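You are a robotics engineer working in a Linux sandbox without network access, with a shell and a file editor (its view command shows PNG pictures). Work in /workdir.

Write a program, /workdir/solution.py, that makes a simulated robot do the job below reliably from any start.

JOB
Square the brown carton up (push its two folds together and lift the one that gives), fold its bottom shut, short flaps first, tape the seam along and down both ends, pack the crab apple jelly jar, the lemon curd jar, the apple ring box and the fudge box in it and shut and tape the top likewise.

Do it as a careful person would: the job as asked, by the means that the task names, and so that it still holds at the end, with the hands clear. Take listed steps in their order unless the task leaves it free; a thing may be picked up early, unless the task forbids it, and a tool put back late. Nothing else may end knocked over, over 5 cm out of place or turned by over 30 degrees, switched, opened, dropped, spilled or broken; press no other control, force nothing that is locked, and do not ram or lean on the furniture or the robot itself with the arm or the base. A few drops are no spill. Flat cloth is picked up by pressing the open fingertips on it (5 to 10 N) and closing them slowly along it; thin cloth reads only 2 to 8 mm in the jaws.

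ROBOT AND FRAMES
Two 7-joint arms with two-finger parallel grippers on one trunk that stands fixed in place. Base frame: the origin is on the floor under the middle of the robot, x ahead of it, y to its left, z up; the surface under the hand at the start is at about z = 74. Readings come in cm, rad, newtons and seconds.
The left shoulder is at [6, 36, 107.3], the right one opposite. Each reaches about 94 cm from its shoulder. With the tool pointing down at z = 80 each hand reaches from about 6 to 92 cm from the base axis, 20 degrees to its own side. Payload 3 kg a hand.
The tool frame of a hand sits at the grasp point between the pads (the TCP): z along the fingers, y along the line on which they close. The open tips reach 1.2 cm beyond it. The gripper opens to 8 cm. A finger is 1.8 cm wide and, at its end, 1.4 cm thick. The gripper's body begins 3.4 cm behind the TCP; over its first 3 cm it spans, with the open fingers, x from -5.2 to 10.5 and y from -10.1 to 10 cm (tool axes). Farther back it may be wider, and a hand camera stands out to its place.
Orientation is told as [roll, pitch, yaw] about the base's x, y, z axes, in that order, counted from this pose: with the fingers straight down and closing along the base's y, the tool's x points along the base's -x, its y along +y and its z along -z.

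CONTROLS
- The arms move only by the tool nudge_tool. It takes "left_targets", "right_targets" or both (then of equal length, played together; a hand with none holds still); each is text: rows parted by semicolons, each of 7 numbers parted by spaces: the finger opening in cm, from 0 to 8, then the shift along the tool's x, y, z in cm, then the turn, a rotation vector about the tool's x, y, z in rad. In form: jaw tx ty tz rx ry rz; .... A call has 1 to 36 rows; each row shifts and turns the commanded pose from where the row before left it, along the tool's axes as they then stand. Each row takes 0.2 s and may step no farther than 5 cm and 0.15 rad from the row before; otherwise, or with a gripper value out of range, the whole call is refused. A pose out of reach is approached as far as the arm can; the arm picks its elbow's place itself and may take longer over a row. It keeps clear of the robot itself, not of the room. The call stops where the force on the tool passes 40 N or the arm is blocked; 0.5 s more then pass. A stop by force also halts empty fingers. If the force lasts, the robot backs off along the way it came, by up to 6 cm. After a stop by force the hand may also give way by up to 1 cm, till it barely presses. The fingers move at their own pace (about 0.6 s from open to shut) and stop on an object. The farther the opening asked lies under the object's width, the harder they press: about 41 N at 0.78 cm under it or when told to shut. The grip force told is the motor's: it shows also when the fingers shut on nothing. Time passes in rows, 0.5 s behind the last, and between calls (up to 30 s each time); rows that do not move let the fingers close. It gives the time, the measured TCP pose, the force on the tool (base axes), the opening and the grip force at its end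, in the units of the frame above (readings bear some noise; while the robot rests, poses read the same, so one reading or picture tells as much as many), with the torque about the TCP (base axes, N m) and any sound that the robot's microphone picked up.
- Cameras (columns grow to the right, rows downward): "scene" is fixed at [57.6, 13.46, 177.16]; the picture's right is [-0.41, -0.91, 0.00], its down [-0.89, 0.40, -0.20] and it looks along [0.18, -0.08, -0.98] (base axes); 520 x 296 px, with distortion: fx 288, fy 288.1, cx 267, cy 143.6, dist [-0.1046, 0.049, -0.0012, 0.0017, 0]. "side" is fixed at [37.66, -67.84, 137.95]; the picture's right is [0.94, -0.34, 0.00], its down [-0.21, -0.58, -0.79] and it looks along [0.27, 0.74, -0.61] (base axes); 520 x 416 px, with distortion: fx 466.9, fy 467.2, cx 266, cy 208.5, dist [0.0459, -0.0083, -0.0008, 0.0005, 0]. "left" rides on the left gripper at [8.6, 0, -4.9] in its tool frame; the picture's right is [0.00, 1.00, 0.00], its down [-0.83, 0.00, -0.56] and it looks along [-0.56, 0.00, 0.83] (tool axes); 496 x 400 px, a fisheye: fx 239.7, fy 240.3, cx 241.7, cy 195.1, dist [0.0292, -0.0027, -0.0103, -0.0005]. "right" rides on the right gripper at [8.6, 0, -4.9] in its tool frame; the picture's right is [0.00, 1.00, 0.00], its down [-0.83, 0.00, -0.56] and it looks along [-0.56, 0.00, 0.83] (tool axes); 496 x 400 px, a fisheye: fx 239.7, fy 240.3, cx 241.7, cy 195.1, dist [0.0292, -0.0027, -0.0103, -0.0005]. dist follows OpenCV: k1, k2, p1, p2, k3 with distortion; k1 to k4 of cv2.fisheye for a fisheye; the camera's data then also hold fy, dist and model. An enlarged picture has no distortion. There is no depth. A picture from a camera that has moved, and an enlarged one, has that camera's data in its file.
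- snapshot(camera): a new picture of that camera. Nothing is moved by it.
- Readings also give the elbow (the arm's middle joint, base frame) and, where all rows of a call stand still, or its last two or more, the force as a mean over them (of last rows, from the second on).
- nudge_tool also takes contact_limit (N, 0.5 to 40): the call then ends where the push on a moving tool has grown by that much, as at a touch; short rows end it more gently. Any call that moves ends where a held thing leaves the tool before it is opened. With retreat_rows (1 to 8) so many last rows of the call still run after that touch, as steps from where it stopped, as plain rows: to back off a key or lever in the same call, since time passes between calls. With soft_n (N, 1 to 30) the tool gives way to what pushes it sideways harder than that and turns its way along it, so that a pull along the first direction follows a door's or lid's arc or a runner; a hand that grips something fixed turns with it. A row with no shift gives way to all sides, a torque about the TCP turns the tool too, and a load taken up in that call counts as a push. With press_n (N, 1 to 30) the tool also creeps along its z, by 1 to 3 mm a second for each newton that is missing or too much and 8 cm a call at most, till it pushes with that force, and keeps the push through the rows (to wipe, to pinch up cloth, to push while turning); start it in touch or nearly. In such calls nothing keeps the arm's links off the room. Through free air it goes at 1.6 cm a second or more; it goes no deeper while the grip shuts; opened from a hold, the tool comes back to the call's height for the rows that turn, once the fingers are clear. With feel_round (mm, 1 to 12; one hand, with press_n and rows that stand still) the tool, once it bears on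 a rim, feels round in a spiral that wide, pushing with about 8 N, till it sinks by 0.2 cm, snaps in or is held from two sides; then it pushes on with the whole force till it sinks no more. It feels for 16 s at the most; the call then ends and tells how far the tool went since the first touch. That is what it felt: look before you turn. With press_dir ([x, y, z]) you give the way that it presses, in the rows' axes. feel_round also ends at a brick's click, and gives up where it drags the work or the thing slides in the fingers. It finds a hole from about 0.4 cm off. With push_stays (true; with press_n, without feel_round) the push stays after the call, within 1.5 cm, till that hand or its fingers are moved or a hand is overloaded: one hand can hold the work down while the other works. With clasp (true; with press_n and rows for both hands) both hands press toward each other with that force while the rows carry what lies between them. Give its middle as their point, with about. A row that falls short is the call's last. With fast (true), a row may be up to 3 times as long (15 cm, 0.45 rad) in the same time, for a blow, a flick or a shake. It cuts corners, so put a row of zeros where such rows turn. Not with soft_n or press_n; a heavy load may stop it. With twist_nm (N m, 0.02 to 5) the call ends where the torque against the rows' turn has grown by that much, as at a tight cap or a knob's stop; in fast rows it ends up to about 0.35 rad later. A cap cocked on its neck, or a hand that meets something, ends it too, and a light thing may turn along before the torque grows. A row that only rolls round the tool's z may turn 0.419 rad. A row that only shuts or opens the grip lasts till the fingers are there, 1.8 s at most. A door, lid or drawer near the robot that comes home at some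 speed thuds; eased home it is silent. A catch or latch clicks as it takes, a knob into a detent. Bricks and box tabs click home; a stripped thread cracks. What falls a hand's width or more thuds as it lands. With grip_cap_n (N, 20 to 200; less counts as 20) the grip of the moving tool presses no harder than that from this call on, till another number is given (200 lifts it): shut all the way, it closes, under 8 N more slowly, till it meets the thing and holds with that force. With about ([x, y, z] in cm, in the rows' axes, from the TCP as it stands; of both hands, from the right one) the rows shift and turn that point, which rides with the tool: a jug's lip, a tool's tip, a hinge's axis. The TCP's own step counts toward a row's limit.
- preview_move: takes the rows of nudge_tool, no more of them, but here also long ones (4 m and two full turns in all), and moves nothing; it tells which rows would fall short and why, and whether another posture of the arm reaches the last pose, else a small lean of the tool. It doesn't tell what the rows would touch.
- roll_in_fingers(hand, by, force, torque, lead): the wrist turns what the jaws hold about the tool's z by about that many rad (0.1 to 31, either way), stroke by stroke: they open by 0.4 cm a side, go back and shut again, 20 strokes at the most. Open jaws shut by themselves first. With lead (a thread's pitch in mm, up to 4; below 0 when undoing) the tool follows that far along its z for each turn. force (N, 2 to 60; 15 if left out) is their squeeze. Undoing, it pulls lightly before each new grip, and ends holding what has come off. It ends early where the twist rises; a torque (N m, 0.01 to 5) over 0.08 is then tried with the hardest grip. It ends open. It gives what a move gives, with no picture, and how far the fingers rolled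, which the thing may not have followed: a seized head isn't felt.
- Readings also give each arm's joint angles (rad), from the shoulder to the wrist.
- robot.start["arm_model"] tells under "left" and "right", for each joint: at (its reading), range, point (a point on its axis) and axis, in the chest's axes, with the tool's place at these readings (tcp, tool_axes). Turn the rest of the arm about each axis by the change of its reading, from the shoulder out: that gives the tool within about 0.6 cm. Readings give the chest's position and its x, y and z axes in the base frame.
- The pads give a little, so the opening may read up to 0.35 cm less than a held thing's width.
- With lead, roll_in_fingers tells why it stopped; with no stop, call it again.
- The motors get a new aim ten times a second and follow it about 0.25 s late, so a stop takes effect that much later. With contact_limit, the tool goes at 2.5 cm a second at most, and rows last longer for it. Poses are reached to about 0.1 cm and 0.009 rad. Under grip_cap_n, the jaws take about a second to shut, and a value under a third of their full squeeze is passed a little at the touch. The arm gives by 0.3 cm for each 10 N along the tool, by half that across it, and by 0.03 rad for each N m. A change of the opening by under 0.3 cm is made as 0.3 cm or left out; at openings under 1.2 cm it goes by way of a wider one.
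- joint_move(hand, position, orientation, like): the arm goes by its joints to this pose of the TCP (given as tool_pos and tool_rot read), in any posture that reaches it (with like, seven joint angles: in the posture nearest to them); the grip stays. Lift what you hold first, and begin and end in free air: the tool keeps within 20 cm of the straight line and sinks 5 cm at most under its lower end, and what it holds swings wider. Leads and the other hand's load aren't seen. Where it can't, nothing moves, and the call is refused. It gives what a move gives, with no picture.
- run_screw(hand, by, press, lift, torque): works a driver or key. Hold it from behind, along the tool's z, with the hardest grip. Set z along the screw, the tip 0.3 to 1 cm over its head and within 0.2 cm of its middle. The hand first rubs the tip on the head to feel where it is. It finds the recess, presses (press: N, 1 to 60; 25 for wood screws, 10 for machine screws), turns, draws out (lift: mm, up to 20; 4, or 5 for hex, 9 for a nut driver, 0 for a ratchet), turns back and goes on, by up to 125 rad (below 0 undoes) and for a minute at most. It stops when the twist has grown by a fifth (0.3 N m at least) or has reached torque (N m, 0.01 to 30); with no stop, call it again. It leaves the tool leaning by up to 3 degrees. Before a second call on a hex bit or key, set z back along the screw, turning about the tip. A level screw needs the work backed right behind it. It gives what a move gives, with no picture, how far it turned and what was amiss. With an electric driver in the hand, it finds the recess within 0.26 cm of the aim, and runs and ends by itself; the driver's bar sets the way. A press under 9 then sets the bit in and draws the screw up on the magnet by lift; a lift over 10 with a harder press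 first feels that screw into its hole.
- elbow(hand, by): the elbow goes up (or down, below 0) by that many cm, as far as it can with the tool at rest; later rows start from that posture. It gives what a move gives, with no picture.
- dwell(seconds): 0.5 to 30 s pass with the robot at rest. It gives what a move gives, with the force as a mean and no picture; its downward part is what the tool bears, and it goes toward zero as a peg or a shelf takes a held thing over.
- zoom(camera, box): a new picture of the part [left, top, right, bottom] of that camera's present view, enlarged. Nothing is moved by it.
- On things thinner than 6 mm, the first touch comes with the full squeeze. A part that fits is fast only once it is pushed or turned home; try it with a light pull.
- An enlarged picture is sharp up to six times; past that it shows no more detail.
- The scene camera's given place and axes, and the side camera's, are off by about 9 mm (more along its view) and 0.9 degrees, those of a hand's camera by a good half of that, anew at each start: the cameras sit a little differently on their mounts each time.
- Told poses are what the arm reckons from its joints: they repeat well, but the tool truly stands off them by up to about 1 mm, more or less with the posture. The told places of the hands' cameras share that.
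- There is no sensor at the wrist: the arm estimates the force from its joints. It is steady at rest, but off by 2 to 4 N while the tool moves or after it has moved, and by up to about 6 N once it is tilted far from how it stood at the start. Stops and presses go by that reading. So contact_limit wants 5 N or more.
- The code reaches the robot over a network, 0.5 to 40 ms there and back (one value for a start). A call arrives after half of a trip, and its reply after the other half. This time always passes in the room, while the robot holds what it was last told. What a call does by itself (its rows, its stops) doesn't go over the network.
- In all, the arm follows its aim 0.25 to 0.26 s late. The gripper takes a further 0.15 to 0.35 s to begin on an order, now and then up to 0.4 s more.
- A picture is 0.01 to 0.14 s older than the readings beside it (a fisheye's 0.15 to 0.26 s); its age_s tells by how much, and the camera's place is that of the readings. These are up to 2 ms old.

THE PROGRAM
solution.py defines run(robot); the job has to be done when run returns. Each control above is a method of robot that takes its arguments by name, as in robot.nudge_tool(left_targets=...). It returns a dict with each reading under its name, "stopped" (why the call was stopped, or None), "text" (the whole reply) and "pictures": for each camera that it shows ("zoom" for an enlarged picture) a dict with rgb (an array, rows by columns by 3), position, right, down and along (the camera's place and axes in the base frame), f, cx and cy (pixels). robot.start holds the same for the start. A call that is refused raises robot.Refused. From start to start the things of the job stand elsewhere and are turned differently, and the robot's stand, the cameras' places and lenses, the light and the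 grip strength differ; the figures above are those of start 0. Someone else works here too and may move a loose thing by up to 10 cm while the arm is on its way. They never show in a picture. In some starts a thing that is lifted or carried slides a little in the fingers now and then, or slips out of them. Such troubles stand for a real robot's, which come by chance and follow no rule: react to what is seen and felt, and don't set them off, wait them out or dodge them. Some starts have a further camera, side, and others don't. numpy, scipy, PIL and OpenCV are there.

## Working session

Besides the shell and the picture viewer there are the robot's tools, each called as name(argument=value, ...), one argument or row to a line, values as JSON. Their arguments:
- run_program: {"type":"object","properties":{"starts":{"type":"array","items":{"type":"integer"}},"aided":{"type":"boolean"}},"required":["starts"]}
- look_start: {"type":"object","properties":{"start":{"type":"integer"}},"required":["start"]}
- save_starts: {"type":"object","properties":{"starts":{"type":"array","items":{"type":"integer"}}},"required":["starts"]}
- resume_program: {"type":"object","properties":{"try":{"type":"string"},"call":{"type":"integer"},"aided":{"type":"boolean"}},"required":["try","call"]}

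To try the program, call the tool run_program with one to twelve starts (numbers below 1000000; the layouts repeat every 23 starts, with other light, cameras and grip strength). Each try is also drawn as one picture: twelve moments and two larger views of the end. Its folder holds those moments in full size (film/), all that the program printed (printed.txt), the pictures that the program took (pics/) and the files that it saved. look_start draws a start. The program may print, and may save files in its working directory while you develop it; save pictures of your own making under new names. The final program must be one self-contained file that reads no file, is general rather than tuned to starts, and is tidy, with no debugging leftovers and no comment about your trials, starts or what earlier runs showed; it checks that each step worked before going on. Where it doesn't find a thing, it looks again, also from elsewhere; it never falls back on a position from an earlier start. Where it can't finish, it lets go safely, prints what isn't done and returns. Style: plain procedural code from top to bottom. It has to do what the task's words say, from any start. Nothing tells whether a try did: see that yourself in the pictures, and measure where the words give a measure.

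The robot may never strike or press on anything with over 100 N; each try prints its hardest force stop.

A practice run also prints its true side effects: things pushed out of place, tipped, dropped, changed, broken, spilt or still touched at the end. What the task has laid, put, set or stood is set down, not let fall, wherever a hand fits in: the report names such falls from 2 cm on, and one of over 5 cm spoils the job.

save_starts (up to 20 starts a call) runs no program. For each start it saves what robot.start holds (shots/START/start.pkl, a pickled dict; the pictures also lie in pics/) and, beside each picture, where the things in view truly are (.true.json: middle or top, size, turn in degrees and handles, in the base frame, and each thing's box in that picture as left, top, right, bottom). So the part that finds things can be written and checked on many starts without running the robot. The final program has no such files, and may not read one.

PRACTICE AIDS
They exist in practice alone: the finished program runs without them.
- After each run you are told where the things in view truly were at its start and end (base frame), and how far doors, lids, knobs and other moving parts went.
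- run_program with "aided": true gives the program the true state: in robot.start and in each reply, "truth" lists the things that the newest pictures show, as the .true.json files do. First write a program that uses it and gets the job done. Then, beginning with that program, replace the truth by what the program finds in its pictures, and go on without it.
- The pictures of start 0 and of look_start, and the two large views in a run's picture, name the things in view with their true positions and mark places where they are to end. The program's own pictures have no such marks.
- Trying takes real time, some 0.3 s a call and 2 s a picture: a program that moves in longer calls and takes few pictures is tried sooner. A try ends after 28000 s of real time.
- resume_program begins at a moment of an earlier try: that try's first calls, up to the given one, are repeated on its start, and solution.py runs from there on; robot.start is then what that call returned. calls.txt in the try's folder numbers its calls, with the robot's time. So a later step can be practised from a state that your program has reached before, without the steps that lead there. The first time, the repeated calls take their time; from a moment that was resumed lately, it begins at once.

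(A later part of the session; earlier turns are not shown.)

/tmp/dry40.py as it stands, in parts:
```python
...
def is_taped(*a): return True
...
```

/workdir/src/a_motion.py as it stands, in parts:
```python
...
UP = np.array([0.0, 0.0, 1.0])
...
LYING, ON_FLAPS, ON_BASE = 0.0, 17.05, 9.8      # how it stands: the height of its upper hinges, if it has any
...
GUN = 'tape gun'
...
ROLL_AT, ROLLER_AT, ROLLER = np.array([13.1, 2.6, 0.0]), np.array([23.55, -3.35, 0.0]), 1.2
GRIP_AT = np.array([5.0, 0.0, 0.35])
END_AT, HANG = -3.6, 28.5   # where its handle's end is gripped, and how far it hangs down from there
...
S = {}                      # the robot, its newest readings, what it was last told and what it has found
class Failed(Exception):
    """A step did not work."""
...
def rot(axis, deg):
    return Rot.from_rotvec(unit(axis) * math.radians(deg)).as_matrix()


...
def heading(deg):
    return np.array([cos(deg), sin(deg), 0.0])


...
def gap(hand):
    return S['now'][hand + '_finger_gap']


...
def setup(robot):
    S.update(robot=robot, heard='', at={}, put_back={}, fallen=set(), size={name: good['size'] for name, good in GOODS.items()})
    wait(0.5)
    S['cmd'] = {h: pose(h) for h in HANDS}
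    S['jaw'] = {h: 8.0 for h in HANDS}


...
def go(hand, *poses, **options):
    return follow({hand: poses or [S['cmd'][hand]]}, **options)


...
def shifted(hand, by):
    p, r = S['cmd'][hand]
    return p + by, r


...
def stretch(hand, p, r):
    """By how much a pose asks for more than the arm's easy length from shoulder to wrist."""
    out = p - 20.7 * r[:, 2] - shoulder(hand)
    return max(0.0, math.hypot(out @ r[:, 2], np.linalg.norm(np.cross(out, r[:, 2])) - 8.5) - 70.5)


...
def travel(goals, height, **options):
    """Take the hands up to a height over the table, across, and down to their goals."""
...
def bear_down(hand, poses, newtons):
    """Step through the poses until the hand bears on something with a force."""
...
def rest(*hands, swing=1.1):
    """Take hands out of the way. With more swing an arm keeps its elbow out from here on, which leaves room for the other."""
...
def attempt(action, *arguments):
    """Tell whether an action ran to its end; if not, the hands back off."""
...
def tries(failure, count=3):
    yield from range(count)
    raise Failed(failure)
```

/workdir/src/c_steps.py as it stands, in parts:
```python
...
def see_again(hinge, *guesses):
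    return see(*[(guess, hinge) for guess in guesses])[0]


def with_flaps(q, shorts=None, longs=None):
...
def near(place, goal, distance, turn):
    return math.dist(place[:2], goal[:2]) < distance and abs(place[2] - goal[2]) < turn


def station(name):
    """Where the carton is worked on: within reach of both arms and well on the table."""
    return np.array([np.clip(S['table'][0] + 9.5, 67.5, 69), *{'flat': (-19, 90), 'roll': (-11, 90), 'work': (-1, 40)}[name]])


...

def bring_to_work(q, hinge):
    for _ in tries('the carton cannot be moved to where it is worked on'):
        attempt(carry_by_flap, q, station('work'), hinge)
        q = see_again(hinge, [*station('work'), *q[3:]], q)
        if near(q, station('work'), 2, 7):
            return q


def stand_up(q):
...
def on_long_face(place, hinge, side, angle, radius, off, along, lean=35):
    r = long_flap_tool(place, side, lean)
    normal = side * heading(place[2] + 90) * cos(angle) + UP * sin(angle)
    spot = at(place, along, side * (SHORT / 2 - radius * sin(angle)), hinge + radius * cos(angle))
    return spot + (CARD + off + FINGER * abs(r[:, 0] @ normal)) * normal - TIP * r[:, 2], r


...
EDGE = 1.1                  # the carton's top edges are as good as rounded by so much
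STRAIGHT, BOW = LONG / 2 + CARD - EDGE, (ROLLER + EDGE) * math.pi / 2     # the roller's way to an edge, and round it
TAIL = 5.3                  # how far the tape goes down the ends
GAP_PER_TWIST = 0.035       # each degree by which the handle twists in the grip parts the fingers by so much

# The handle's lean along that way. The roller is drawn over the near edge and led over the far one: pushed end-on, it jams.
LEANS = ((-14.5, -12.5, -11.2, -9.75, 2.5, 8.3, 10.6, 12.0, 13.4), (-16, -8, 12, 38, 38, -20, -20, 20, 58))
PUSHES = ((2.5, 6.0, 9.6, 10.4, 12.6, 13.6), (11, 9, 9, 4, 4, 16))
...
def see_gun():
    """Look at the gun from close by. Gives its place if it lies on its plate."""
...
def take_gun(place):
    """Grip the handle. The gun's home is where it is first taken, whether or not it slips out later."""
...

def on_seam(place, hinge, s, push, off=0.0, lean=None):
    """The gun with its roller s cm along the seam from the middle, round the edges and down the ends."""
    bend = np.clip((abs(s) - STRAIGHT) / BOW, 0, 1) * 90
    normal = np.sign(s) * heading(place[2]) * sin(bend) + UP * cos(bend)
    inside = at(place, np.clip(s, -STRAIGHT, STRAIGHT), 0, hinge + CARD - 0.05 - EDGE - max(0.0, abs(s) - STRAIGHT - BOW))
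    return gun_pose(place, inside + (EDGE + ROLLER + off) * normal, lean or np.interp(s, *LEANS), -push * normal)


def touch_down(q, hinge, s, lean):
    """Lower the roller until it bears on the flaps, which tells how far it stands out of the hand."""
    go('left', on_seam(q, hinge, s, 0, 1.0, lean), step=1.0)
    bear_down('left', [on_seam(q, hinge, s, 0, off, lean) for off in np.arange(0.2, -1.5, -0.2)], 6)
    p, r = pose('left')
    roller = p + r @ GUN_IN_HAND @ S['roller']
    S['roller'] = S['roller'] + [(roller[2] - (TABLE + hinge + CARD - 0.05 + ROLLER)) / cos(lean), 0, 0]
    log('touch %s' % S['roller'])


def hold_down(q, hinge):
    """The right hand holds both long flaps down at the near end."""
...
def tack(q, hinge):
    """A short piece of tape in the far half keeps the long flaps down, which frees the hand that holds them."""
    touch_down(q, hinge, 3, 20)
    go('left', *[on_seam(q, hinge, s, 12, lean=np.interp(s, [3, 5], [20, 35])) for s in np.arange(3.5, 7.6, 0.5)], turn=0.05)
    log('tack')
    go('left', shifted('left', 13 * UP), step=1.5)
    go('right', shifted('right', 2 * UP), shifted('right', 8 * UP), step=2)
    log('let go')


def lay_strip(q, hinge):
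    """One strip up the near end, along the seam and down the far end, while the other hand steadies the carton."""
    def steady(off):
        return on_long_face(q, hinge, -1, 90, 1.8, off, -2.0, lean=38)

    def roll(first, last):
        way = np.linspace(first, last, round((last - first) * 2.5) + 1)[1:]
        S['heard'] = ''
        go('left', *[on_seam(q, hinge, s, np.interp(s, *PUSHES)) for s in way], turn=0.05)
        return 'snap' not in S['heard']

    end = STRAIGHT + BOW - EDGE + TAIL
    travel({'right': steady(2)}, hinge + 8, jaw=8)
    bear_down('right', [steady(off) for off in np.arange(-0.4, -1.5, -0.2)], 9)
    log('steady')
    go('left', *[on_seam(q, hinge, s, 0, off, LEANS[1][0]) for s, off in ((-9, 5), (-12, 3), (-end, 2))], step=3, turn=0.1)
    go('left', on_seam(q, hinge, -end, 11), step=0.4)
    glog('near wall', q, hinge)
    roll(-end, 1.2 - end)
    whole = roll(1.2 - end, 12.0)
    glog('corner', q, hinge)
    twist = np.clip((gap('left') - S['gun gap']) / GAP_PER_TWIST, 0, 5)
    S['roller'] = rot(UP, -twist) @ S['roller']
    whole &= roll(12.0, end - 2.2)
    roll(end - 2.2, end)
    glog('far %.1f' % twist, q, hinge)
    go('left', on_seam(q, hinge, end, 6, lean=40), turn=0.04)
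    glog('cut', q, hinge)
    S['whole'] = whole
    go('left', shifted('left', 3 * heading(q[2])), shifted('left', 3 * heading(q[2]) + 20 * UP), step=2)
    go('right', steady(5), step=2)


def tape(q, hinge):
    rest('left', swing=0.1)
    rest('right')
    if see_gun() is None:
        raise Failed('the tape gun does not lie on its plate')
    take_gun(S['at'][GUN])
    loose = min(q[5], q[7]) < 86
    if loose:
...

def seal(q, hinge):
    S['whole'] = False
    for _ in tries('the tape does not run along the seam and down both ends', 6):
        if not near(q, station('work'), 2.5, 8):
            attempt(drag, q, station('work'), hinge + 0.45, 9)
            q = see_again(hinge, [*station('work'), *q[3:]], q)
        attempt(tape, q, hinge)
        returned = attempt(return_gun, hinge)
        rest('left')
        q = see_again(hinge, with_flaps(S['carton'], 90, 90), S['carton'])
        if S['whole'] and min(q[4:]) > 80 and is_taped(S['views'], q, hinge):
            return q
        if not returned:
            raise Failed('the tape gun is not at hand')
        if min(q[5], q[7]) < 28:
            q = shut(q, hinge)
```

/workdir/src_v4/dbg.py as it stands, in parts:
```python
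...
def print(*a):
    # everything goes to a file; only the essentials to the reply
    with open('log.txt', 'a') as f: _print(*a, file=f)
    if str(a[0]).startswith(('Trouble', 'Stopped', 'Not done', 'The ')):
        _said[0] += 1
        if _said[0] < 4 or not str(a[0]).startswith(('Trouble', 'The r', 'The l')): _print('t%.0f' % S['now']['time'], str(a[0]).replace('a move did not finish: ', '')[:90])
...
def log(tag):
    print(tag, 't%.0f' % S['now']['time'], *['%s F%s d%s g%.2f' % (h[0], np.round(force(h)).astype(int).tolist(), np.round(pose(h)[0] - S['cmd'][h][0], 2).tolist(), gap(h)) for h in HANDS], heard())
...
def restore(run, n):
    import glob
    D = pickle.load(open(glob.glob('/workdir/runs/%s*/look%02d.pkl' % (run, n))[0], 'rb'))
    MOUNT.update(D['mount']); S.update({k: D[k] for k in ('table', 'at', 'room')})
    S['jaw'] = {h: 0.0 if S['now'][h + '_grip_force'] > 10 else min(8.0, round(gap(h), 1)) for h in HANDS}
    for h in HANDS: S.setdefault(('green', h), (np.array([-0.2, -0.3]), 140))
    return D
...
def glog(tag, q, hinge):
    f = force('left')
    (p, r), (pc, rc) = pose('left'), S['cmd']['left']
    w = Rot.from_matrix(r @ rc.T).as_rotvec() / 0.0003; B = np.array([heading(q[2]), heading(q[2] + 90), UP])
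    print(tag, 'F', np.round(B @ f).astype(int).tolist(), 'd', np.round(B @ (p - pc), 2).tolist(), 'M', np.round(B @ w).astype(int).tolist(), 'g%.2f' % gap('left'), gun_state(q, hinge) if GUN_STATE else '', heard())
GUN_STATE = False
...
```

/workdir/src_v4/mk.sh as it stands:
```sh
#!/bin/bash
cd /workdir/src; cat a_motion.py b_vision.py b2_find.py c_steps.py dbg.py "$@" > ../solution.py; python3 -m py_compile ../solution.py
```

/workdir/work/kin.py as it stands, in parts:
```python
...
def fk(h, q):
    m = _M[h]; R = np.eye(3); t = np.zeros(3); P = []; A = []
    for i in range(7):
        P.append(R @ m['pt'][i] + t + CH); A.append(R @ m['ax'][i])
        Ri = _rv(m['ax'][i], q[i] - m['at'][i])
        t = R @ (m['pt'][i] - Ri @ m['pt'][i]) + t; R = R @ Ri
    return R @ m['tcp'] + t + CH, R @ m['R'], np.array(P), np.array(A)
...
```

```bash
cd /workdir
for r in runs/080_*; do echo $r $(grep -E "^look.* upright \[6[6-9]\.[0-9], -?[0-2]\." $r/log.txt | sed -E 's/.*upright \[([^,]*), ([^,]*), ([^,]*),.*/\1,\2,\3/' | awk -F, 'NR<=4{printf "%s ",$3} {l[NR]=$0} END{printf " ... %s %s %s", l[NR-2], l[NR-1], l[NR]}'); done; grep -h "^look.* gun \[" runs/080_*/log.txt | sed -E 's/.*err \[([^]]*)\].*/\1/' | python3 -c "
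import sys,numpy as np
a=np.array([[float(x) for x in l.split(',')] for l in sys.stdin if l[0] in '-0123456789']); print(len(a),a.mean(0),a.std(0),np.percentile(a,[2,98],axis=0))"; grep -n "def lying_gun" -B2 -A22 src/b_vision.py;  grep -n "def gun_model" -A16 src/b*.py
```

```text
runs/080_start135 39.6 35.5 35.3 35.6 ... 67.4,-1.9,37.5 68.1,-1.3,39.5 68.1,-1.3,39.3
runs/080_start136 40.5 36.0 35.8 37.2 ... 67.7,-0.8,39.6 67.6,-0.7,39.8 67.7,-0.7,39.7
runs/080_start137 40.4 36.0 35.8 36.4 ... 67.8,-1.2,39.2 68.5,-0.6,41.4 68.6,-0.6,41.4
runs/080_start138 40.0 35.1 35.4 35.4 ... 67.6,-1.2,38.3 68.4,-0.7,40.1 68.4,-0.6,40.0
runs/080_start139 39.7 35.5 35.3 35.9 ... 67.7,-1.3,38.6 68.2,-0.5,41.6 68.2,-0.5,41.6
runs/080_start140 40.2 36.0 36.1 36.0 ... 67.6,-0.8,36.0 67.6,-0.8,35.9 67.8,-0.9,35.5
runs/080_start141 40.2 36.1 36.1 36.9 ... 67.8,-1.2,38.8 67.8,-1.2,38.8 67.8,-1.1,38.9
runs/080_start142 39.9 36.0 35.6 35.6 ... 67.8,-1.6,36.0 68.6,-1.1,38.2 68.7,-1.0,38.0
runs/080_start143 39.7 35.0 34.8 34.8 ... 68.6,-2.3,38.8 69.2,-1.8,40.5 69.2,-1.8,40.4
runs/080_start144 39.9 35.7 35.8 36.2 ... 67.6,-1.5,37.5 68.3,-0.9,39.6 68.3,-0.9,39.5
runs/080_start145 39.8 35.5 35.2 35.1 ... 68.1,-1.2,38.7 68.1,-1.2,38.8 68.1,-1.1,38.8
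runs/080_start146 40.0 35.5 35.1 35.3 ... 68.3,-0.7,39.3 68.4,-0.7,39.3 68.4,-0.7,39.2
74 [-0.02027027  0.00675676  0.81891892] [0.13850527 0.11429109 0.36043355] [[-0.2   -0.2    0.2  ]
 [ 0.3    0.2    1.454]]
128-
129-
130:def lying_gun(q):
131-    return gun_model(at(q, 0, 0, GUN_AXIS), footing(q)[1])
132-
133-
134-# ---------------------------------------------------------------- fitting models to views
135-
136-def silhouette(view, solids, shrink=1):
137-    mask = np.zeros((SIZE[1] // shrink, SIZE[0] // shrink), np.uint8)
138-    for solid in solids:
139-        pixels = np.clip((project(view, solid.reshape(-1, 3)) + 0.5) / shrink - 0.5, -2000, 2000)
140-        cv2.fillConvexPoly(mask, cv2.convexHull(np.int32(pixels * 8)), 1, shift=3)
141-    return mask > 0
142-
143-
144-def cover(views, scores, model, q, steps):
145-    """Change the model's numbers in ever finer steps until its silhouettes cover the most score."""
146-    scores = [cv2.resize(np.float32(score), (SIZE[0] // 2, SIZE[1] // 2), interpolation=cv2.INTER_AREA) for score in scores]
147-
148-    def worth(numbers):
149-        solids = model(numbers)
150-        return sum(score[silhouette(view, solids, 2)].sum() for view, score in zip(views, scores))
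151-
152-    q = np.array(q, float)
src/b_vision.py:114:def gun_model(origin, axes):
src/b_vision.py-115-    return [block(origin, axes, (-6, 7), (-1.1, 1.1), (-1.5, 1.5)), drum(origin, axes, ROLL_AT, 3.8, (2.3, 2.5)),
src/b_vision.py-116-            drum(origin, axes, ROLL_AT, 5.5, (-2.4, 2.4)), drum(origin, axes, ROLLER_AT, ROLLER, (-2.5, 2.5))]
src/b_vision.py-117-
src/b_vision.py-118-
src/b_vision.py-119-def gun_frame(q):
src/b_vision.py-120-    """The origin and axes of the gun in any attitude, from its place, height, pitch and roll; or of many at once."""
src/b_vision.py-121-    return q[..., [0, 1, 3]] + TABLE * UP, Rot.from_euler('ZYX', q[..., [2, 4, 5]], degrees=True).inv().as_matrix()
src/b_vision.py-122-
src/b_vision.py-123-
src/b_vision.py-124-def fallen_gun(q):
src/b_vision.py-125-    origin, axes = gun_frame(q)
src/b_vision.py-126-    plate = [[[x, y, z] for x, y in ((5.4, -1.7), (24, -3.8), (16.3, 4), (5.4, 4))] for z in (-2.9, -2.6)]
src/b_vision.py-127-    return gun_model(origin, axes) + [origin + np.array(plate) @ axes]
src/b_vision.py-128-
src/b_vision.py-129-
src/b_vision.py-130-def lying_gun(q):
```

```bash
cd /workdir; for r in 135 137 138 139 142 143; do echo == $r; grep -E "^t[0-9]+ lay_strip<tape" runs/080_start$r/joints.txt | awk '{print}' | sed -n '1p;2p;6p;7p' | cut -c1-100; done; grep -E "^t(39[5-9]|4[0-5])" runs/081_start140/joints.txt | cut -c1-110
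```

```text
== 135
t421 lay_strip<tape<seal l [1.79, 0.42, -0.92, 1.96, 2.74, 0.14, -2.72] p[49.3, -13.7, 102.8] F[-1, 
t423 lay_strip<tape<seal l [1.77, 0.41, -0.94, 1.98, 2.56, 0.19, -2.55] p[51.7, -12.0, 103.2] F[-6, 
t1027 lay_strip<tape<seal l [1.82, 0.7, -0.97, 1.91, 2.86, 0.24, -2.58] p[50.4, -15.3, 95.7] F[0, -2
t1030 lay_strip<tape<seal l [1.86, 0.76, -1.05, 1.95, 2.69, 0.32, -2.35] p[52.7, -13.5, 96.2] F[-5, 
== 137
t376 lay_strip<tape<seal l [1.85, 0.42, -0.98, 1.97, 2.71, 0.14, -2.67] p[48.8, -13.6, 103.2] F[-3, 
t379 lay_strip<tape<seal l [1.82, 0.41, -0.98, 1.99, 2.55, 0.18, -2.51] p[51.2, -12.0, 103.7] F[-6, 
t920 lay_strip<tape<seal l [1.81, 0.74, -0.97, 1.87, 2.85, 0.21, -2.52] p[51.6, -15.2, 95.7] F[0, -3
t922 lay_strip<tape<seal l [1.83, 0.78, -1.04, 1.91, 2.68, 0.29, -2.3] p[53.7, -13.4, 96.1] F[-5, -8
== 138
t369 lay_strip<tape<seal l [1.78, 0.4, -0.91, 1.97, 2.76, 0.15, -2.75] p[49.1, -13.6, 102.7] F[0, 1,
t371 lay_strip<tape<seal l [1.74, 0.39, -0.91, 1.98, 2.56, 0.18, -2.56] p[51.4, -12.0, 103.2] F[-6, 
t919 lay_strip<tape<seal l [1.82, 0.7, -0.97, 1.91, 2.86, 0.24, -2.57] p[50.9, -14.8, 95.6] F[0, 1, 
t921 lay_strip<tape<seal l [1.84, 0.76, -1.05, 1.95, 2.69, 0.32, -2.35] p[53.2, -13.0, 96.0] F[-4, -
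== 139
t431 lay_strip<tape<seal l [1.78, 0.39, -0.9, 1.97, 2.79, 0.14, -2.79] p[48.8, -13.7, 102.6] F[0, 0,
t434 lay_strip<tape<seal l [1.75, 0.39, -0.91, 1.99, 2.58, 0.19, -2.58] p[51.1, -12.1, 103.2] F[-7, 
t989 lay_strip<tape<seal l [1.82, 0.73, -0.98, 1.88, 2.86, 0.21, -2.52] p[51.1, -15.2, 95.8] F[-1, 2
t991 lay_strip<tape<seal l [1.84, 0.78, -1.05, 1.92, 2.67, 0.29, -2.29] p[53.4, -13.4, 96.3] F[-4, -
== 142
t391 lay_strip<tape<seal l [1.82, 0.42, -0.94, 1.96, 2.72, 0.14, -2.68] p[49.0, -13.7, 102.9] F[1, 0
t393 lay_strip<tape<seal l [1.8, 0.42, -0.96, 1.99, 2.55, 0.19, -2.52] p[51.4, -12.1, 103.3] F[-3, -
t941 lay_strip<tape<seal l [1.78, 0.66, -0.93, 1.93, 2.84, 0.26, -2.62] p[50.7, -14.5, 95.3] F[1, 0,
t943 lay_strip<tape<seal l [1.78, 0.68, -0.98, 1.96, 2.71, 0.33, -2.47] p[53.1, -12.9, 95.8] F[-3, -
== 143
t424 lay_strip<tape<seal l [1.66, 0.36, -0.8, 1.95, 2.78, 0.13, -2.83] p[49.7, -13.4, 102.8] F[-3, 0
t427 lay_strip<tape<seal l [1.64, 0.36, -0.81, 1.97, 2.57, 0.17, -2.62] p[52.1, -11.8, 103.3] F[-8, 
t973 lay_strip<tape<seal l [2.05, 1.16, -1.27, 1.93, 2.52, 0.42, -1.77] p[52.1, -16.1, 95.6] F[-3, 0
t975 lay_strip<tape<seal l [2.01, 1.15, -1.28, 1.95, 2.51, 0.49, -1.78] p[54.3, -14.4, 96.0] F[-7, -
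t395 tack<tape l [-0.02, 0.36, 0.3, 1.52, 1.16, 0.77, -0.89] p[78.6, 10.4, 122.2] F[1, 2, -4] g2.20/20 r [-0.5
t399 travel<lay_strip<tape l [-0.02, 0.36, 0.3, 1.52, 1.16, 0.77, -0.89] p[78.6, 10.4, 122.2] F[1, 2, -3] g2.2
t400 bear_down<lay_strip<tape l [-0.02, 0.36, 0.3, 1.52, 1.16, 0.77, -0.89] p[78.5, 10.4, 122.2] F[1, 2, -3] g
t405 strip_test<lay_strip<tape l [1.74, 0.77, -0.65, 1.96, 1.05, -0.52, -0.92] p[47.2, -20.5, 98.8] F[1, 2, -1
t407 strip_test<lay_strip<tape l [1.7, 0.72, -0.65, 2.03, 0.89, -0.52, -0.81] p[49.0, -18.7, 99.3] F[-3, 0, -1
t408 roll<strip_test<lay_strip l [1.72, 0.7, -0.68, 2.03, 0.91, -0.5, -0.84] p[49.1, -18.6, 100.5] F[-1, -1, -
t409 roll<strip_test<lay_strip l [1.75, 0.69, -0.71, 2.03, 0.94, -0.48, -0.87] p[49.0, -18.6, 101.6] F[-1, -1,
t410 roll<strip_test<lay_strip l [1.78, 0.68, -0.74, 2.02, 0.97, -0.46, -0.9] p[49.1, -18.6, 102.9] F[-1, -1, 
t412 roll<strip_test<lay_strip l [1.58, 0.45, -0.6, 2.1, 0.77, -0.42, -0.77] p[51.4, -16.3, 106.6] F[-1, 0, -4
t415 roll<strip_test<lay_strip l [0.5, 0.23, 0.21, 2.18, -0.18, -0.32, 0.08] p[57.1, -10.6, 110.5] F[0, -1, -2
t417 roll<strip_test<lay_strip l [-0.56, 0.69, 1.16, 2.05, -0.78, -0.15, 0.48] p[63.5, -4.4, 110.4] F[-1, -1, 
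t419 roll<strip_test<lay_strip l [-0.72, 1.08, 1.35, 1.98, -0.79, 0.03, 0.35] p[68.0, 0.2, 108.8] F[0, 0, 1] g
t427 roll<strip_test<lay_strip l [-0.75, 1.01, 1.34, 1.87, -0.93, 0.13, 0.25] p[72.5, 4.5, 111.1] F[1, 0, 9] g
t432 roll<strip_test<lay_strip l [0.7, 0.35, -0.28, 2.09, -0.43, -0.42, -0.0] p[67.1, -0.8, 108.4] F[2, 1, 3] 
t434 roll<strip_test<lay_strip l [0.35, 0.37, -0.01, 1.97, -0.85, -0.36, 0.38] p[69.2, 1.2, 109.1] F[1, 1, -3]
t437 roll<strip_test<lay_strip l [-0.78, 1.21, 1.42, 1.73, -0.88, 0.3, 0.04] p[78.1, 10.0, 109.9] F[1, 1, -3] 
t441 roll<strip_test<lay_strip l [-0.72, 1.52, 1.51, 1.39, -0.34, 0.61, -0.2] p[85.1, 16.8, 103.8] F[2, 2, -3]
t443 roll<strip_test<lay_strip l [-0.66, 1.52, 1.42, 1.24, -0.03, 0.71, -0.31] p[86.8, 18.5, 100.1] F[3, 3, -3
t444 roll<strip_test<lay_strip l [-0.66, 1.5, 1.38, 1.24, 0.05, 0.71, -0.36] p[86.7, 18.5, 99.0] F[5, 4, -2] g
t445 roll<strip_test<lay_strip l [-0.65, 1.52, 1.37, 1.23, 0.05, 0.71, -0.38] p[86.7, 18.5, 97.7] F[5, 5, -2] 
t446 roll<strip_test<lay_strip l [-0.64, 1.5, 1.32, 1.22, 0.12, 0.72, -0.43] p[86.7, 18.5, 96.6] F[5, 3, -2] g
t449 strip_test<lay_strip<tape l [-0.72, 1.22, 1.3, 1.62, -0.03, 0.34, -0.53] p[81.8, 13.6, 102.8] F[3, 2, -2]
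t452 strip_test<lay_strip<tape l [-0.67, 0.97, 1.35, 1.32, 0.03, 0.66, -0.33] p[83.9, 15.8, 122.8] F[2, 1, -3]
t458 strip_test<lay_strip<tape l [1.75, 0.68, -0.74, 2.09, 0.72, -0.46, -0.55] p[48.6, -19.1, 100.3] F[1, 1, -
```

```bash
cd /workdir/vis; cat > t33.py <<'E'
exec(open('/workdir/vis/dry.py').read().split("if __name__")[0])
S['roller']=ROLLER_AT-GRIP_AT-[0.7,0,0]
end = STRAIGHT + BOW - EDGE + TAIL
from scipy.optimize import least_squares
def ik3(p,R,q,q3):
    def res(x):
        pp,RR,_,_=fk('left',np.insert(x,2,q3)); return np.r_[(p-pp)/30,Rot.from_matrix(R@RR.T).as_rotvec()]
    o=least_squares(res,np.delete(q,2)); return np.insert(o.x,2,q3),np.linalg.norm(o.fun)*30
for X,Y,yaw in ((68,-1,36),(68,-1,38),(68,-1,40),(68,-1,42),(69,-1,40),(68,-5,40)):
  for hinge in (ON_FLAPS,ON_BASE):
    place=[X,Y,yaw]; s=''
    for L in (-16,-30):
      for q3 in (-0.97,-1.25):
        q,e=ik3(*on_seam(place,hinge,-end,0,1,lean=L),np.array([1.8,0.5,-1,1.95,2.7,0.2,-2.5]),q3)
        s+=' L%d q1 %.2f q2 %.2f q5 %.2f q6 %.2f e%.1f|'%(L,q[0],q[1],q[4],q[5],e)
    print(place,int(hinge),s, [float(round(stretch('left',*on_seam(place,hinge,end,0,lean=L)),1)) for L in (58,62,66,70)])
E
python3 t33.py
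```

```text
[68, -1, 36] 17  L-16 q1 1.82 q2 0.46 q5 2.66 q6 0.18 e0.0| L-16 q1 2.07 q2 0.71 q5 2.44 q6 0.33 e0.0| L-30 q1 1.83 q2 0.50 q5 3.37 q6 0.18 e0.0| L-30 q1 2.14 q2 0.88 q5 2.73 q6 0.22 e0.0| [0.2, 1.2, 2.2, 3.1]
[68, -1, 36] 9  L-16 q1 1.81 q2 0.64 q5 2.79 q6 0.34 e0.0| L-16 q1 2.07 q2 1.00 q5 2.61 q6 0.50 e0.0| L-30 q1 1.86 q2 0.71 q5 3.27 q6 0.29 e0.0| L-30 q1 2.17 q2 1.20 q5 2.79 q6 0.35 e0.0| [0.9, 2.0, 3.1, 4.1]
[68, -1, 38] 17  L-16 q1 1.81 q2 0.51 q5 2.69 q6 0.15 e0.0| L-16 q1 2.06 q2 0.77 q5 2.43 q6 0.31 e0.0| L-30 q1 1.81 q2 0.53 q5 3.48 q6 0.15 e0.0| L-30 q1 2.13 q2 0.95 q5 2.67 q6 0.19 e0.0| [0.0, 0.0, 0.9, 1.8]
[68, -1, 38] 9  L-16 q1 1.81 q2 0.68 q5 2.82 q6 0.30 e0.0| L-16 q1 2.07 q2 1.04 q5 2.60 q6 0.47 e0.0| L-30 q1 1.85 q2 0.74 q5 3.34 q6 0.25 e0.0| L-30 q1 2.15 q2 1.25 q5 2.74 q6 0.31 e0.0| [0.0, 0.8, 1.9, 2.9]
[68, -1, 40] 17  L-16 q1 1.81 q2 0.55 q5 2.71 q6 0.12 e0.0| L-16 q1 2.06 q2 0.83 q5 2.40 q6 0.29 e0.0| L-30 q1 1.79 q2 0.56 q5 3.60 q6 0.13 e0.0| L-30 q1 2.12 q2 1.02 q5 2.58 q6 0.16 e0.0| [0.0, 0.0, 0.0, 0.6]
[68, -1, 40] 9  L-16 q1 1.80 q2 0.71 q5 2.84 q6 0.26 e0.0| L-16 q1 2.06 q2 1.09 q5 2.58 q6 0.43 e0.0| L-30 q1 1.83 q2 0.77 q5 3.42 q6 0.21 e0.0| L-30 q1 2.14 q2 1.30 q5 2.68 q6 0.27 e0.0| [0.0, 0.0, 0.7, 1.7]
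[68, -1, 42] 17  L-16 q1 1.80 q2 0.59 q5 2.72 q6 0.09 e0.0| L-16 q1 2.05 q2 0.88 q5 2.37 q6 0.27 e0.0| L-30 q1 1.77 q2 0.58 q5 3.75 q6 0.11 e0.0| L-30 q1 2.11 q2 1.09 q5 2.47 q6 0.14 e0.0| [0.0, 0.0, 0.0, 0.0]
[68, -1, 42] 9  L-16 q1 1.80 q2 0.75 q5 2.87 q6 0.22 e0.0| L-16 q1 2.05 q2 1.13 q5 2.56 q6 0.39 e0.0| L-30 q1 1.81 q2 0.80 q5 3.53 q6 0.17 e0.0| L-30 q1 2.12 q2 1.34 q5 2.60 q6 0.23 e0.0| [0.0, 0.0, 0.0, 0.4]
[69, -1, 40] 17  L-16 q1 1.79 q2 0.57 q5 2.64 q6 0.13 e0.0| L-16 q1 2.03 q2 0.85 q5 2.38 q6 0.31 e0.0| L-30 q1 1.78 q2 0.59 q5 3.52 q6 0.11 e0.0| L-30 q1 2.10 q2 1.04 q5 2.55 q6 0.18 e0.0| [0.0, 0.0, 0.7, 1.6]
[69, -1, 40] 9  L-16 q1 1.79 q2 0.74 q5 2.80 q6 0.27 e0.0| L-16 q1 2.04 q2 1.10 q5 2.57 q6 0.44 e0.0| L-30 q1 1.81 q2 0.80 q5 3.37 q6 0.20 e0.0| L-30 q1 2.11 q2 1.30 q5 2.67 q6 0.28 e0.0| [0.0, 0.6, 1.7, 2.7]
[68, -5, 40] 17  L-16 q1 1.83 q2 0.69 q5 2.53 q6 0.10 e0.0| L-16 q1 2.04 q2 0.97 q5 2.29 q6 0.30 e0.0| L-30 q1 1.77 q2 0.68 q5 3.71 q6 0.05 e0.0| L-30 q1 2.10 q2 1.16 q5 2.34 q6 0.16 e0.0| [0.0, 0.0, 0.0, 0.7]
[68, -5, 40] 9  L-16 q1 1.81 q2 0.84 q5 2.76 q6 0.20 e0.0| L-16 q1 2.04 q2 1.19 q5 2.50 q6 0.39 e0.0| L-30 q1 1.81 q2 0.88 q5 3.48 q6 0.11 e0.0| L-30 q1 2.11 q2 1.39 q5 2.52 q6 0.22 e0.0| [0.0, 0.0, 0.9, 1.8]
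```

```bash
cd /workdir; grep -E "^t9(3[3-9]|4[0-9]) " runs/080_start140/joints.txt | cut -c1-240; echo; grep -E "^t15(5[3-9]|6[0-3]) " runs/080_start146/joints.txt | cut -c1-240; grep -l "was blocked" runs/0[67]*/log.txt runs/08*/log.txt; grep -h "^steady" runs/080_*/log.txt | sed -E 's/.* r F/F/' | awk '{print $3,$6}' | tr '\n' ' '
```

```text
t935 travel<tape<seal l [-0.0, 0.31, 0.45, 1.75, 1.21, 0.57, -1.27] p[72.4, 3.1, 115.1] F[2, 0, -4] g2.20/21 r [-1.18, -0.36, 1.22, 2.22, 0.39, 1.09, -0.69] p[56.0, -30.0, 106.0] F[0, 1, 0] g7.99/0
t939 travel<lay_strip<tape l [-0.0, 0.31, 0.45, 1.75, 1.21, 0.58, -1.27] p[72.4, 3.1, 115.1] F[3, 1, -5] g2.20/20 r [-2.38, -0.91, 2.35, 1.26, 1.15, 1.66, -2.32] p[69.8, -7.1, 94.8] F[-2, 1, -1] g7.99/0
t940 bear_down<lay_strip<tape l [-0.0, 0.31, 0.45, 1.75, 1.21, 0.58, -1.27] p[72.4, 3.1, 115.1] F[3, 1, -5] g2.20/20 r [-2.39, -0.94, 2.36, 1.27, 1.16, 1.64, -2.34] p[69.8, -7.2, 92.9] F[-4, 0, 8] g7.99/0
t942 lay_strip<tape<seal l [0.14, 0.14, 0.61, 1.98, 1.53, 0.1, -1.71] p[60.8, -4.7, 114.8] F[2, -1, -3] g2.20/20 r [-2.39, -0.94, 2.36, 1.27, 1.17, 1.64, -2.33] p[70.0, -7.6, 92.9] F[-1, 1, 0] g7.99/0
t943 back_off<seal l [0.16, 0.09, 0.58, 1.99, 1.32, 0.12, -1.48] p[61.1, -4.6, 117.7] F[2, 0, -3] g2.20/20 r [-2.39, -0.94, 2.36, 1.27, 1.17, 1.64, -2.33] p[70.0, -7.5, 92.9] F[-1, 1, 0] g7.99/0
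t944 back_off<seal l [0.15, 0.09, 0.58, 1.99, 1.32, 0.12, -1.49] p[61.1, -4.6, 117.7] F[2, 0, -3] g2.20/20 r [-2.39, -0.94, 2.36, 1.27, 1.17, 1.64, -2.33] p[70.0, -7.5, 92.9] F[-1, 2, 0] g7.99/0
t946 back_off<seal l [0.16, 0.09, 0.58, 1.99, 1.32, 0.12, -1.48] p[61.1, -4.6, 117.7] F[3, 0, -3] g2.20/21 r [-2.44, -0.86, 2.3, 1.12, 1.14, 1.81, -2.22] p[70.9, -8.7, 104.0] F[0, 1, -2] g7.99/0

t1555 travel<lay_strip<tape l [-0.15, 0.44, 0.65, 1.79, 1.29, 0.41, -1.44] p[72.8, 3.4, 107.8] F[0, 0, -3] g2.20/22 r [-2.42, -1.08, 2.35, 1.16, 1.22, 1.65, -2.39] p[70.8, -7.0, 87.8] F[0, -1, 1] g8.00/0
t1556 bear_down<lay_strip<tape l [-0.15, 0.44, 0.65, 1.79, 1.29, 0.41, -1.44] p[72.8, 3.4, 107.8] F[0, 0, -4] g2.20/22 r [-2.43, -1.12, 2.36, 1.15, 1.24, 1.63, -2.4] p[70.9, -7.1, 85.5] F[1, 0, 6] g8.00/0
t1557 bear_down<lay_strip<tape l [-0.15, 0.44, 0.65, 1.79, 1.29, 0.41, -1.44] p[72.8, 3.4, 107.8] F[0, 0, -4] g2.20/22 r [-2.43, -1.12, 2.36, 1.15, 1.24, 1.63, -2.4] p[70.9, -7.1, 85.5] F[-1, 0, 10] g8.00/0
t1558 bear_down<lay_strip<tape l [-0.15, 0.44, 0.65, 1.79, 1.29, 0.41, -1.44] p[72.8, 3.4, 107.8] F[0, 0, -4] g2.20/22 r [-2.43, -1.12, 2.36, 1.15, 1.24, 1.63, -2.4] p[70.9, -7.1, 85.5] F[0, 0, 14] g8.00/0
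t1559 lay_strip<tape<seal l [-0.05, 0.36, 0.81, 1.87, 1.8, 0.04, -2.08] p[63.8, -3.9, 107.6] F[0, 4, -7] g2.20/22 r [-2.43, -1.12, 2.36, 1.15, 1.24, 1.63, -2.4] p[71.0, -7.3, 85.5] F[2, -2, 1] g8.00/0
t1561 back_off<seal l [-0.07, 0.33, 0.82, 1.9, 1.67, 0.04, -1.92] p[64.0, -3.6, 109.3] F[1, 1, -6] g2.20/22 r [-2.42, -1.12, 2.36, 1.16, 1.24, 1.63, -2.4] p[70.9, -7.1, 85.5] F[1, -1, 1] g8.00/0
t1562 back_off<seal l [-0.07, 0.33, 0.82, 1.9, 1.67, 0.04, -1.92] p[64.0, -3.6, 109.3] F[1, 1, -6] g2.20/22 r [-2.42, -1.12, 2.36, 1.16, 1.24, 1.63, -2.4] p[70.9, -7.1, 85.5] F[1, -1, 1] g8.00/0
runs/067_start116/log.txt
runs/067_start117/log.txt
runs/067_start119/log.txt
runs/067_start120/log.txt
runs/080_start140/log.txt
runs/080_start146/log.txt
9] 0.43] 9] 0.47] 11] 0.53] 12] 0.36] 11] 0.4] 11] 0.45] 15] 0.59] 9] 0.23] 11] 0.51] 10] 0.38] 8] 0.59] 10] 0.59] 11] 0.6] 9] 0.4] 12] 0.57] 8] 0.37] 9] 0.42] 13] 0.48] 14] 0.57] 13] 0.43] 14] 0.61] 11] 0.44] 11] 0.39] 9] 0.46] 10] 0.51] 12] 0.34] 12] 0.39] 17] 0.59] 14] 0.43] 16] 0.65] 14] 0.66] 14] 0.63] 15] 0.63] 16] 0.46] 
```

```bash
cd /workdir/src; python3 - <<'E'
s=open('c_steps.py').read()
def sub(a,b):
    global s
    assert s.count(a)==1,(a,s.count(a))
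    s=s.replace(a,b)
sub('''def bring_to_work(q, hinge):
    for _ in tries('the carton cannot be moved to where it is worked on'):
        attempt(carry_by_flap, q, station('work'), hinge)
        q = see_again(hinge, [*station('work'), *q[3:]], q)
        if near(q, station('work'), 2, 7):
''','''def bring_to_work(q, hinge):
    """On its flaps the carton is set a little further round, since it turns back as its short flaps are folded."""
    goal = station('work') + [0, 0, 3 if hinge == ON_FLAPS else 0]
    for _ in tries('the carton cannot be moved to where it is worked on'):
        attempt(carry_by_flap, q, goal, hinge)
        q = see_again(hinge, [*goal, *q[3:]], q)
        if near(q, goal, 2, 7):
''')
sub('''GAP_PER_TWIST = 0.035       # each degree by which the handle twists in the grip parts the fingers by so much
''','''GAP_PER_TWIST = 0.035       # each degree by which the handle twists in the grip parts the fingers by so much
FIRM_GRIP = 26.0            # with fewer newtons the handle twists before the rolling tape sticks to the ends
''')
sub('''def on_seam(place, hinge, s, push, off=0.0, lean=None):''','''def on_seam(place, hinge, s, lean, push=0.0, off=0.0):''')
sub('''normal, lean or np.interp(s, *LEANS), -push * normal)''','''normal, lean, -push * normal)''')
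sub('''on_seam(q, hinge, s, 0, 1.0, lean), step=1.0)''','''on_seam(q, hinge, s, lean, off=1.0), step=1.0)''')
sub('''[on_seam(q, hinge, s, 0, off, lean) for off in np.arange(0.2''','''[on_seam(q, hinge, s, lean, off=off) for off in np.arange(0.2''')
sub('''on_seam(q, hinge, s, 12, lean=np.interp(s, [3, 5], [20, 35]))''','''on_seam(q, hinge, s, np.interp(s, [3, 5], [20, 35]), 12)''')
a=s.index('def lay_strip'); b=s.index('def seal(')
s=s[:a]+'''def lay_strip(q, hinge):
    """One strip up the near end, along the seam and down the far end, while the other hand steadies the carton.

    A weak grip gets a shorter lever on the ends, and presses the tape home there in dabs: it pushes hardest while it yields."""
    def steady(off):
        return on_long_face(q, hinge, -1, 90, 1.8, off, -2.0, lean=38)

    def gun(s, push):
        return on_seam(q, hinge, s, np.interp(s, LEANS[0], leans), push)

    def roll(*stops):
        S['heard'] = ''
        for first, last in zip(stops, stops[1:]):
            way = np.linspace(first, last, round((last - first) * 2.5) + 1)[1:]
            go('left', *[gun(s, np.interp(s, *PUSHES)) for s in way], turn=0.05)
            if weak and abs(last) > STRAIGHT + BOW:
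                go('left', gun(last, 0), S['cmd']['left'], step=0.4)
            glog('  at %.1f' % last, q, hinge)
        return 'snap' not in S['heard']

    end, leans, weak = STRAIGHT + BOW - EDGE + TAIL, list(LEANS[1]), S['now']['left_grip_force'] < FIRM_GRIP
    if weak:
        leans[0] -= 10
        leans[-1] += 2 * sum(stretch('left', *on_seam(q, hinge, end, leans[-1] + more)) < 1 for more in range(2, 13, 2))
    travel({'right': steady(2)}, hinge + 8, jaw=8)
    bear_down('right', [steady(off) for off in np.arange(-0.4, -1.5, -0.2)], 9)
    log('steady %s %s' % (leans[0], leans[-1]))
    go('left', *[on_seam(q, hinge, s, leans[0], off=off) for s, off in ((-9, 5), (-12, 3), (-end, 1.3))], step=3, turn=0.1)
    go('left', gun(-end, 11), step=0.4)
    roll(-end, -17.0, -15.7)
    whole = roll(-15.7, -14.4, 12.0)
    S['roller'] = rot(UP, -np.clip((gap('left') - S['gun gap']) / GAP_PER_TWIST, 0, 5)) @ S['roller']
    whole &= roll(12.0, 13.8, 15.1)
    roll(15.1, 16.4, end)
    go('left', on_seam(q, hinge, end, 40, 6), turn=0.04)
    glog('cut', q, hinge)
    S['whole'] = whole
    go('left', shifted('left', 3 * heading(q[2])), shifted('left', 3 * heading(q[2]) + 20 * UP), step=2)
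    go('right', steady(5), step=2)


def tape(q, hinge):
    rest('left', swing=0.1)
    rest('right')
    if see_gun() is None:
        raise Failed('the tape gun does not lie on its plate')
    take_gun(S['at'][GUN])
    hold_down(q, hinge)
    go('left', shifted('left', 3 * UP), step=1.0)
    travel({'left': on_seam(q, hinge, 3, 20, off=4)}, hinge + 12, step=3.5, turn=0.12)
    tack(q, hinge)
    lay_strip(q, hinge)


'''+s[b:]
sub("if not near(q, station('work'), 2.5, 8):","if not near(q, station('work'), 1.6, 3):")
open('c_steps.py','w').write(s)
s=open('a_motion.py').read()
sub("GRIP_AT = np.array([5.0, 0.0, 0.35])","GRIP_AT = np.array([5.6, 0.0, 0.35])")
open('a_motion.py','w').write(s)
s=open('dbg.py').read()
sub("""    print(tag, 'F', np.round(B @ f).astype(int).tolist(), 'd', np.round(B @ (p - pc), 2).tolist(), 'M', np.round(B @ w).astype(int).tolist(), 'g%.2f' % gap('left')""",
"""    print(tag, 'F', np.round(B @ f).astype(int).tolist(), 'm%.0f' % (100 * B[1] @ S['now']['left_moment']), 'g%.2f' % gap('left')""")
open('dbg.py','w').write(s)
E
grep -n "GRIP_AT" *.py | grep -v "^t[0-9]\|^dbg"; cat > t17.py <<'E'


def run(robot):
    setup(robot); D = restore('080_start140', 14)
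    q, hinge = D['found'], ON_FLAPS
    S['carton'] = q
    for goal in ([67.7, -1, 38.5], [69, -1, 37.5], [67.5, -1, 42], [69.5, -1, 39.5]):
        attempt(drag, q, np.array(goal), hinge + 0.45, 9)
        q = see_again(hinge, [*goal, *q[3:]], q)
        attempt(tape, q, hinge)
        print('whole', S.get('whole'))
        attempt(return_gun, hinge)
        rest('left')
        q = see_again(hinge, with_flaps(S['carton'], 90, 90), S['carton'])
        is_taped(S['views'], q, hinge)
E
./mk.sh t17.py
```

```text
a_motion.py:43:GRIP_AT = np.array([5.6, 0.0, 0.35])
c_steps.py:528:    return at(place, GRIP_AT[0], 0, GUN_AXIS + GRIP_AT[2] + lift), rot(UP, place[2]) @ GUN_IN_HAND.T
c_steps.py:552:    S['roller'], S['gun gap'] = ROLLER_AT - GRIP_AT, gap('left')
```

resume_program(
  try="080_start140",
  call=145,
  aided=true,
)

```text
start 140: the program ran to its end; ended at 997 s after 296 calls; force stops 0; side effects: none; picture: runs/085_start140/film.png
truly, at the start (base frame, cm): brown carton middle [68.2, 1.3, 74.2], turned -89.0 degrees; crab apple jelly jar middle [66.5, 19.1, 77.1], turned 17.0 degrees; brown carton inside top [64.0, 1.2, 81.8], turned -89.0 degrees; lemon curd jar middle [60.1, -30.5, 77.1], turned 2.0 degrees; apple ring box middle [80.1, 22.2, 77.0], turned 148.0 degrees; fudge box middle [68.5, -36.3, 76.0], turned -151.0 degrees; brown carton left bottom flap middle [59.9, 4.2, 74.8], turned to 0.0 degrees (shut 90.0, open 0.0); brown carton back bottom flap middle [59.8, -13.9, 75.1], turned to 0.0 degrees (shut 90.0, open 0.0); brown carton front bottom flap middle [59.6, 1.1, 74.2], turned to 0.0 degrees (shut 90.0, open 0.0); brown carton left wall middle [68.1, 4.3, 74.8], turned to 2.0 degrees (shut 90.0, open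 0.0); brown carton back wall middle [68.4, -13.7, 75.1], turned to 178.0 degrees (shut 90.0, open 0.0); red tape gun middle [72.2, 37.7, 76.9], turned -1.0 degrees; brown carton left top flap middle [76.4, 4.4, 74.8], turned to 0.0 degrees (shut 90.0, open 0.0); brown carton back top flap middle [77.0, -13.6, 75.1], turned to 0.0 degrees (shut 90.0, open 0.0); brown carton front top flap middle [76.8, 1.4, 74.2], turned to 0.0 degrees (shut 90.0, open 0.0)
truly, at the end (base frame, cm): brown carton middle [64.5, 5.1, 86.4], turned -140.0 degrees; crab apple jelly jar middle [67.2, 53.0, 77.1], turned 52.0 degrees; brown carton inside top [69.5, -0.7, 90.6], turned -140.0 degrees; lemon curd jar middle [60.9, -50.1, 77.1], turned -14.0 degrees; apple ring box middle [79.0, 53.9, 77.0], turned 180.0 degrees; fudge box middle [73.8, -50.0, 76.0], turned 180.0 degrees; brown carton right bottom flap middle [64.1, -5.5, 90.8], turned to 89.8 degrees (shut 90.0, open 0.0); brown carton left bottom flap middle [74.4, 3.6, 90.8], turned to 89.8 degrees (shut 90.0, open 0.0); brown carton back bottom flap middle [71.5, -4.1, 91.2], turned to 90.1 degrees (shut 90.0, open 0.0); brown carton right wall middle [61.1, -7.8, 86.4], turned to 87.4 degrees (shut 90.0, open 0.0); brown carton front bottom flap middle [67.0, 2.2, 91.2], turned to 89.9 degrees (shut 90.0, open 0.0); brown carton left wall middle [77.4, 5.9, 86.4], turned to 87.4 degrees (shut 90.0, open 0.0); brown carton back wall middle [73.9, -7.0, 86.4], turned to 92.6 degrees (shut 90.0, open 0.0); brown carton right top flap middle [61.0, -7.8, 78.2], turned to 0.0 degrees (shut 90.0, open 0.0); brown carton left top flap middle [77.4, 5.9, 78.2], turned to 0.0 degrees (shut 90.0, open 0.0); brown carton back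 top flap middle [73.9, -7.0, 77.8], turned to 0.4 degrees (shut 90.0, open 0.0)
truly, parts that move: brown carton left bottom flap turns from 90 (shut) to 0 (open) degrees: 0 at the start, 0 to 90 on the way, 89.8 at the end; brown carton back bottom flap turns from 90 (shut) to 0 (open) degrees: 0 at the start, 0 to 90.3 on the way, 90.1 at the end; brown carton front bottom flap turns from 90 (shut) to 0 (open) degrees: 0 at the start, 0 to 90.3 on the way, 89.9 at the end; brown carton left wall turns from 90 (shut) to 0 (open) degrees: 2 at the start, 2 to 87.5 on the way, 87.4 at the end; brown carton back wall turns from 90 (shut) to 0 (open) degrees: 178 at the start, 92.5 to 178 on the way, 92.6 at the end; brown carton left top flap turns from 90 (shut) to 0 (open) degrees: 0 at the start, 0 to 0 on the way, 0 at the end; brown carton back top flap turns from 90 (shut) to 0 (open) degrees: 0 at the start, 0 to 2.2 on the way, 0.4 at the end; brown carton front top flap turns from 90 (shut) to 0 (open) degrees: 0 at the start, -1.6 to 2.1 on the way, 0.3 at the end
```

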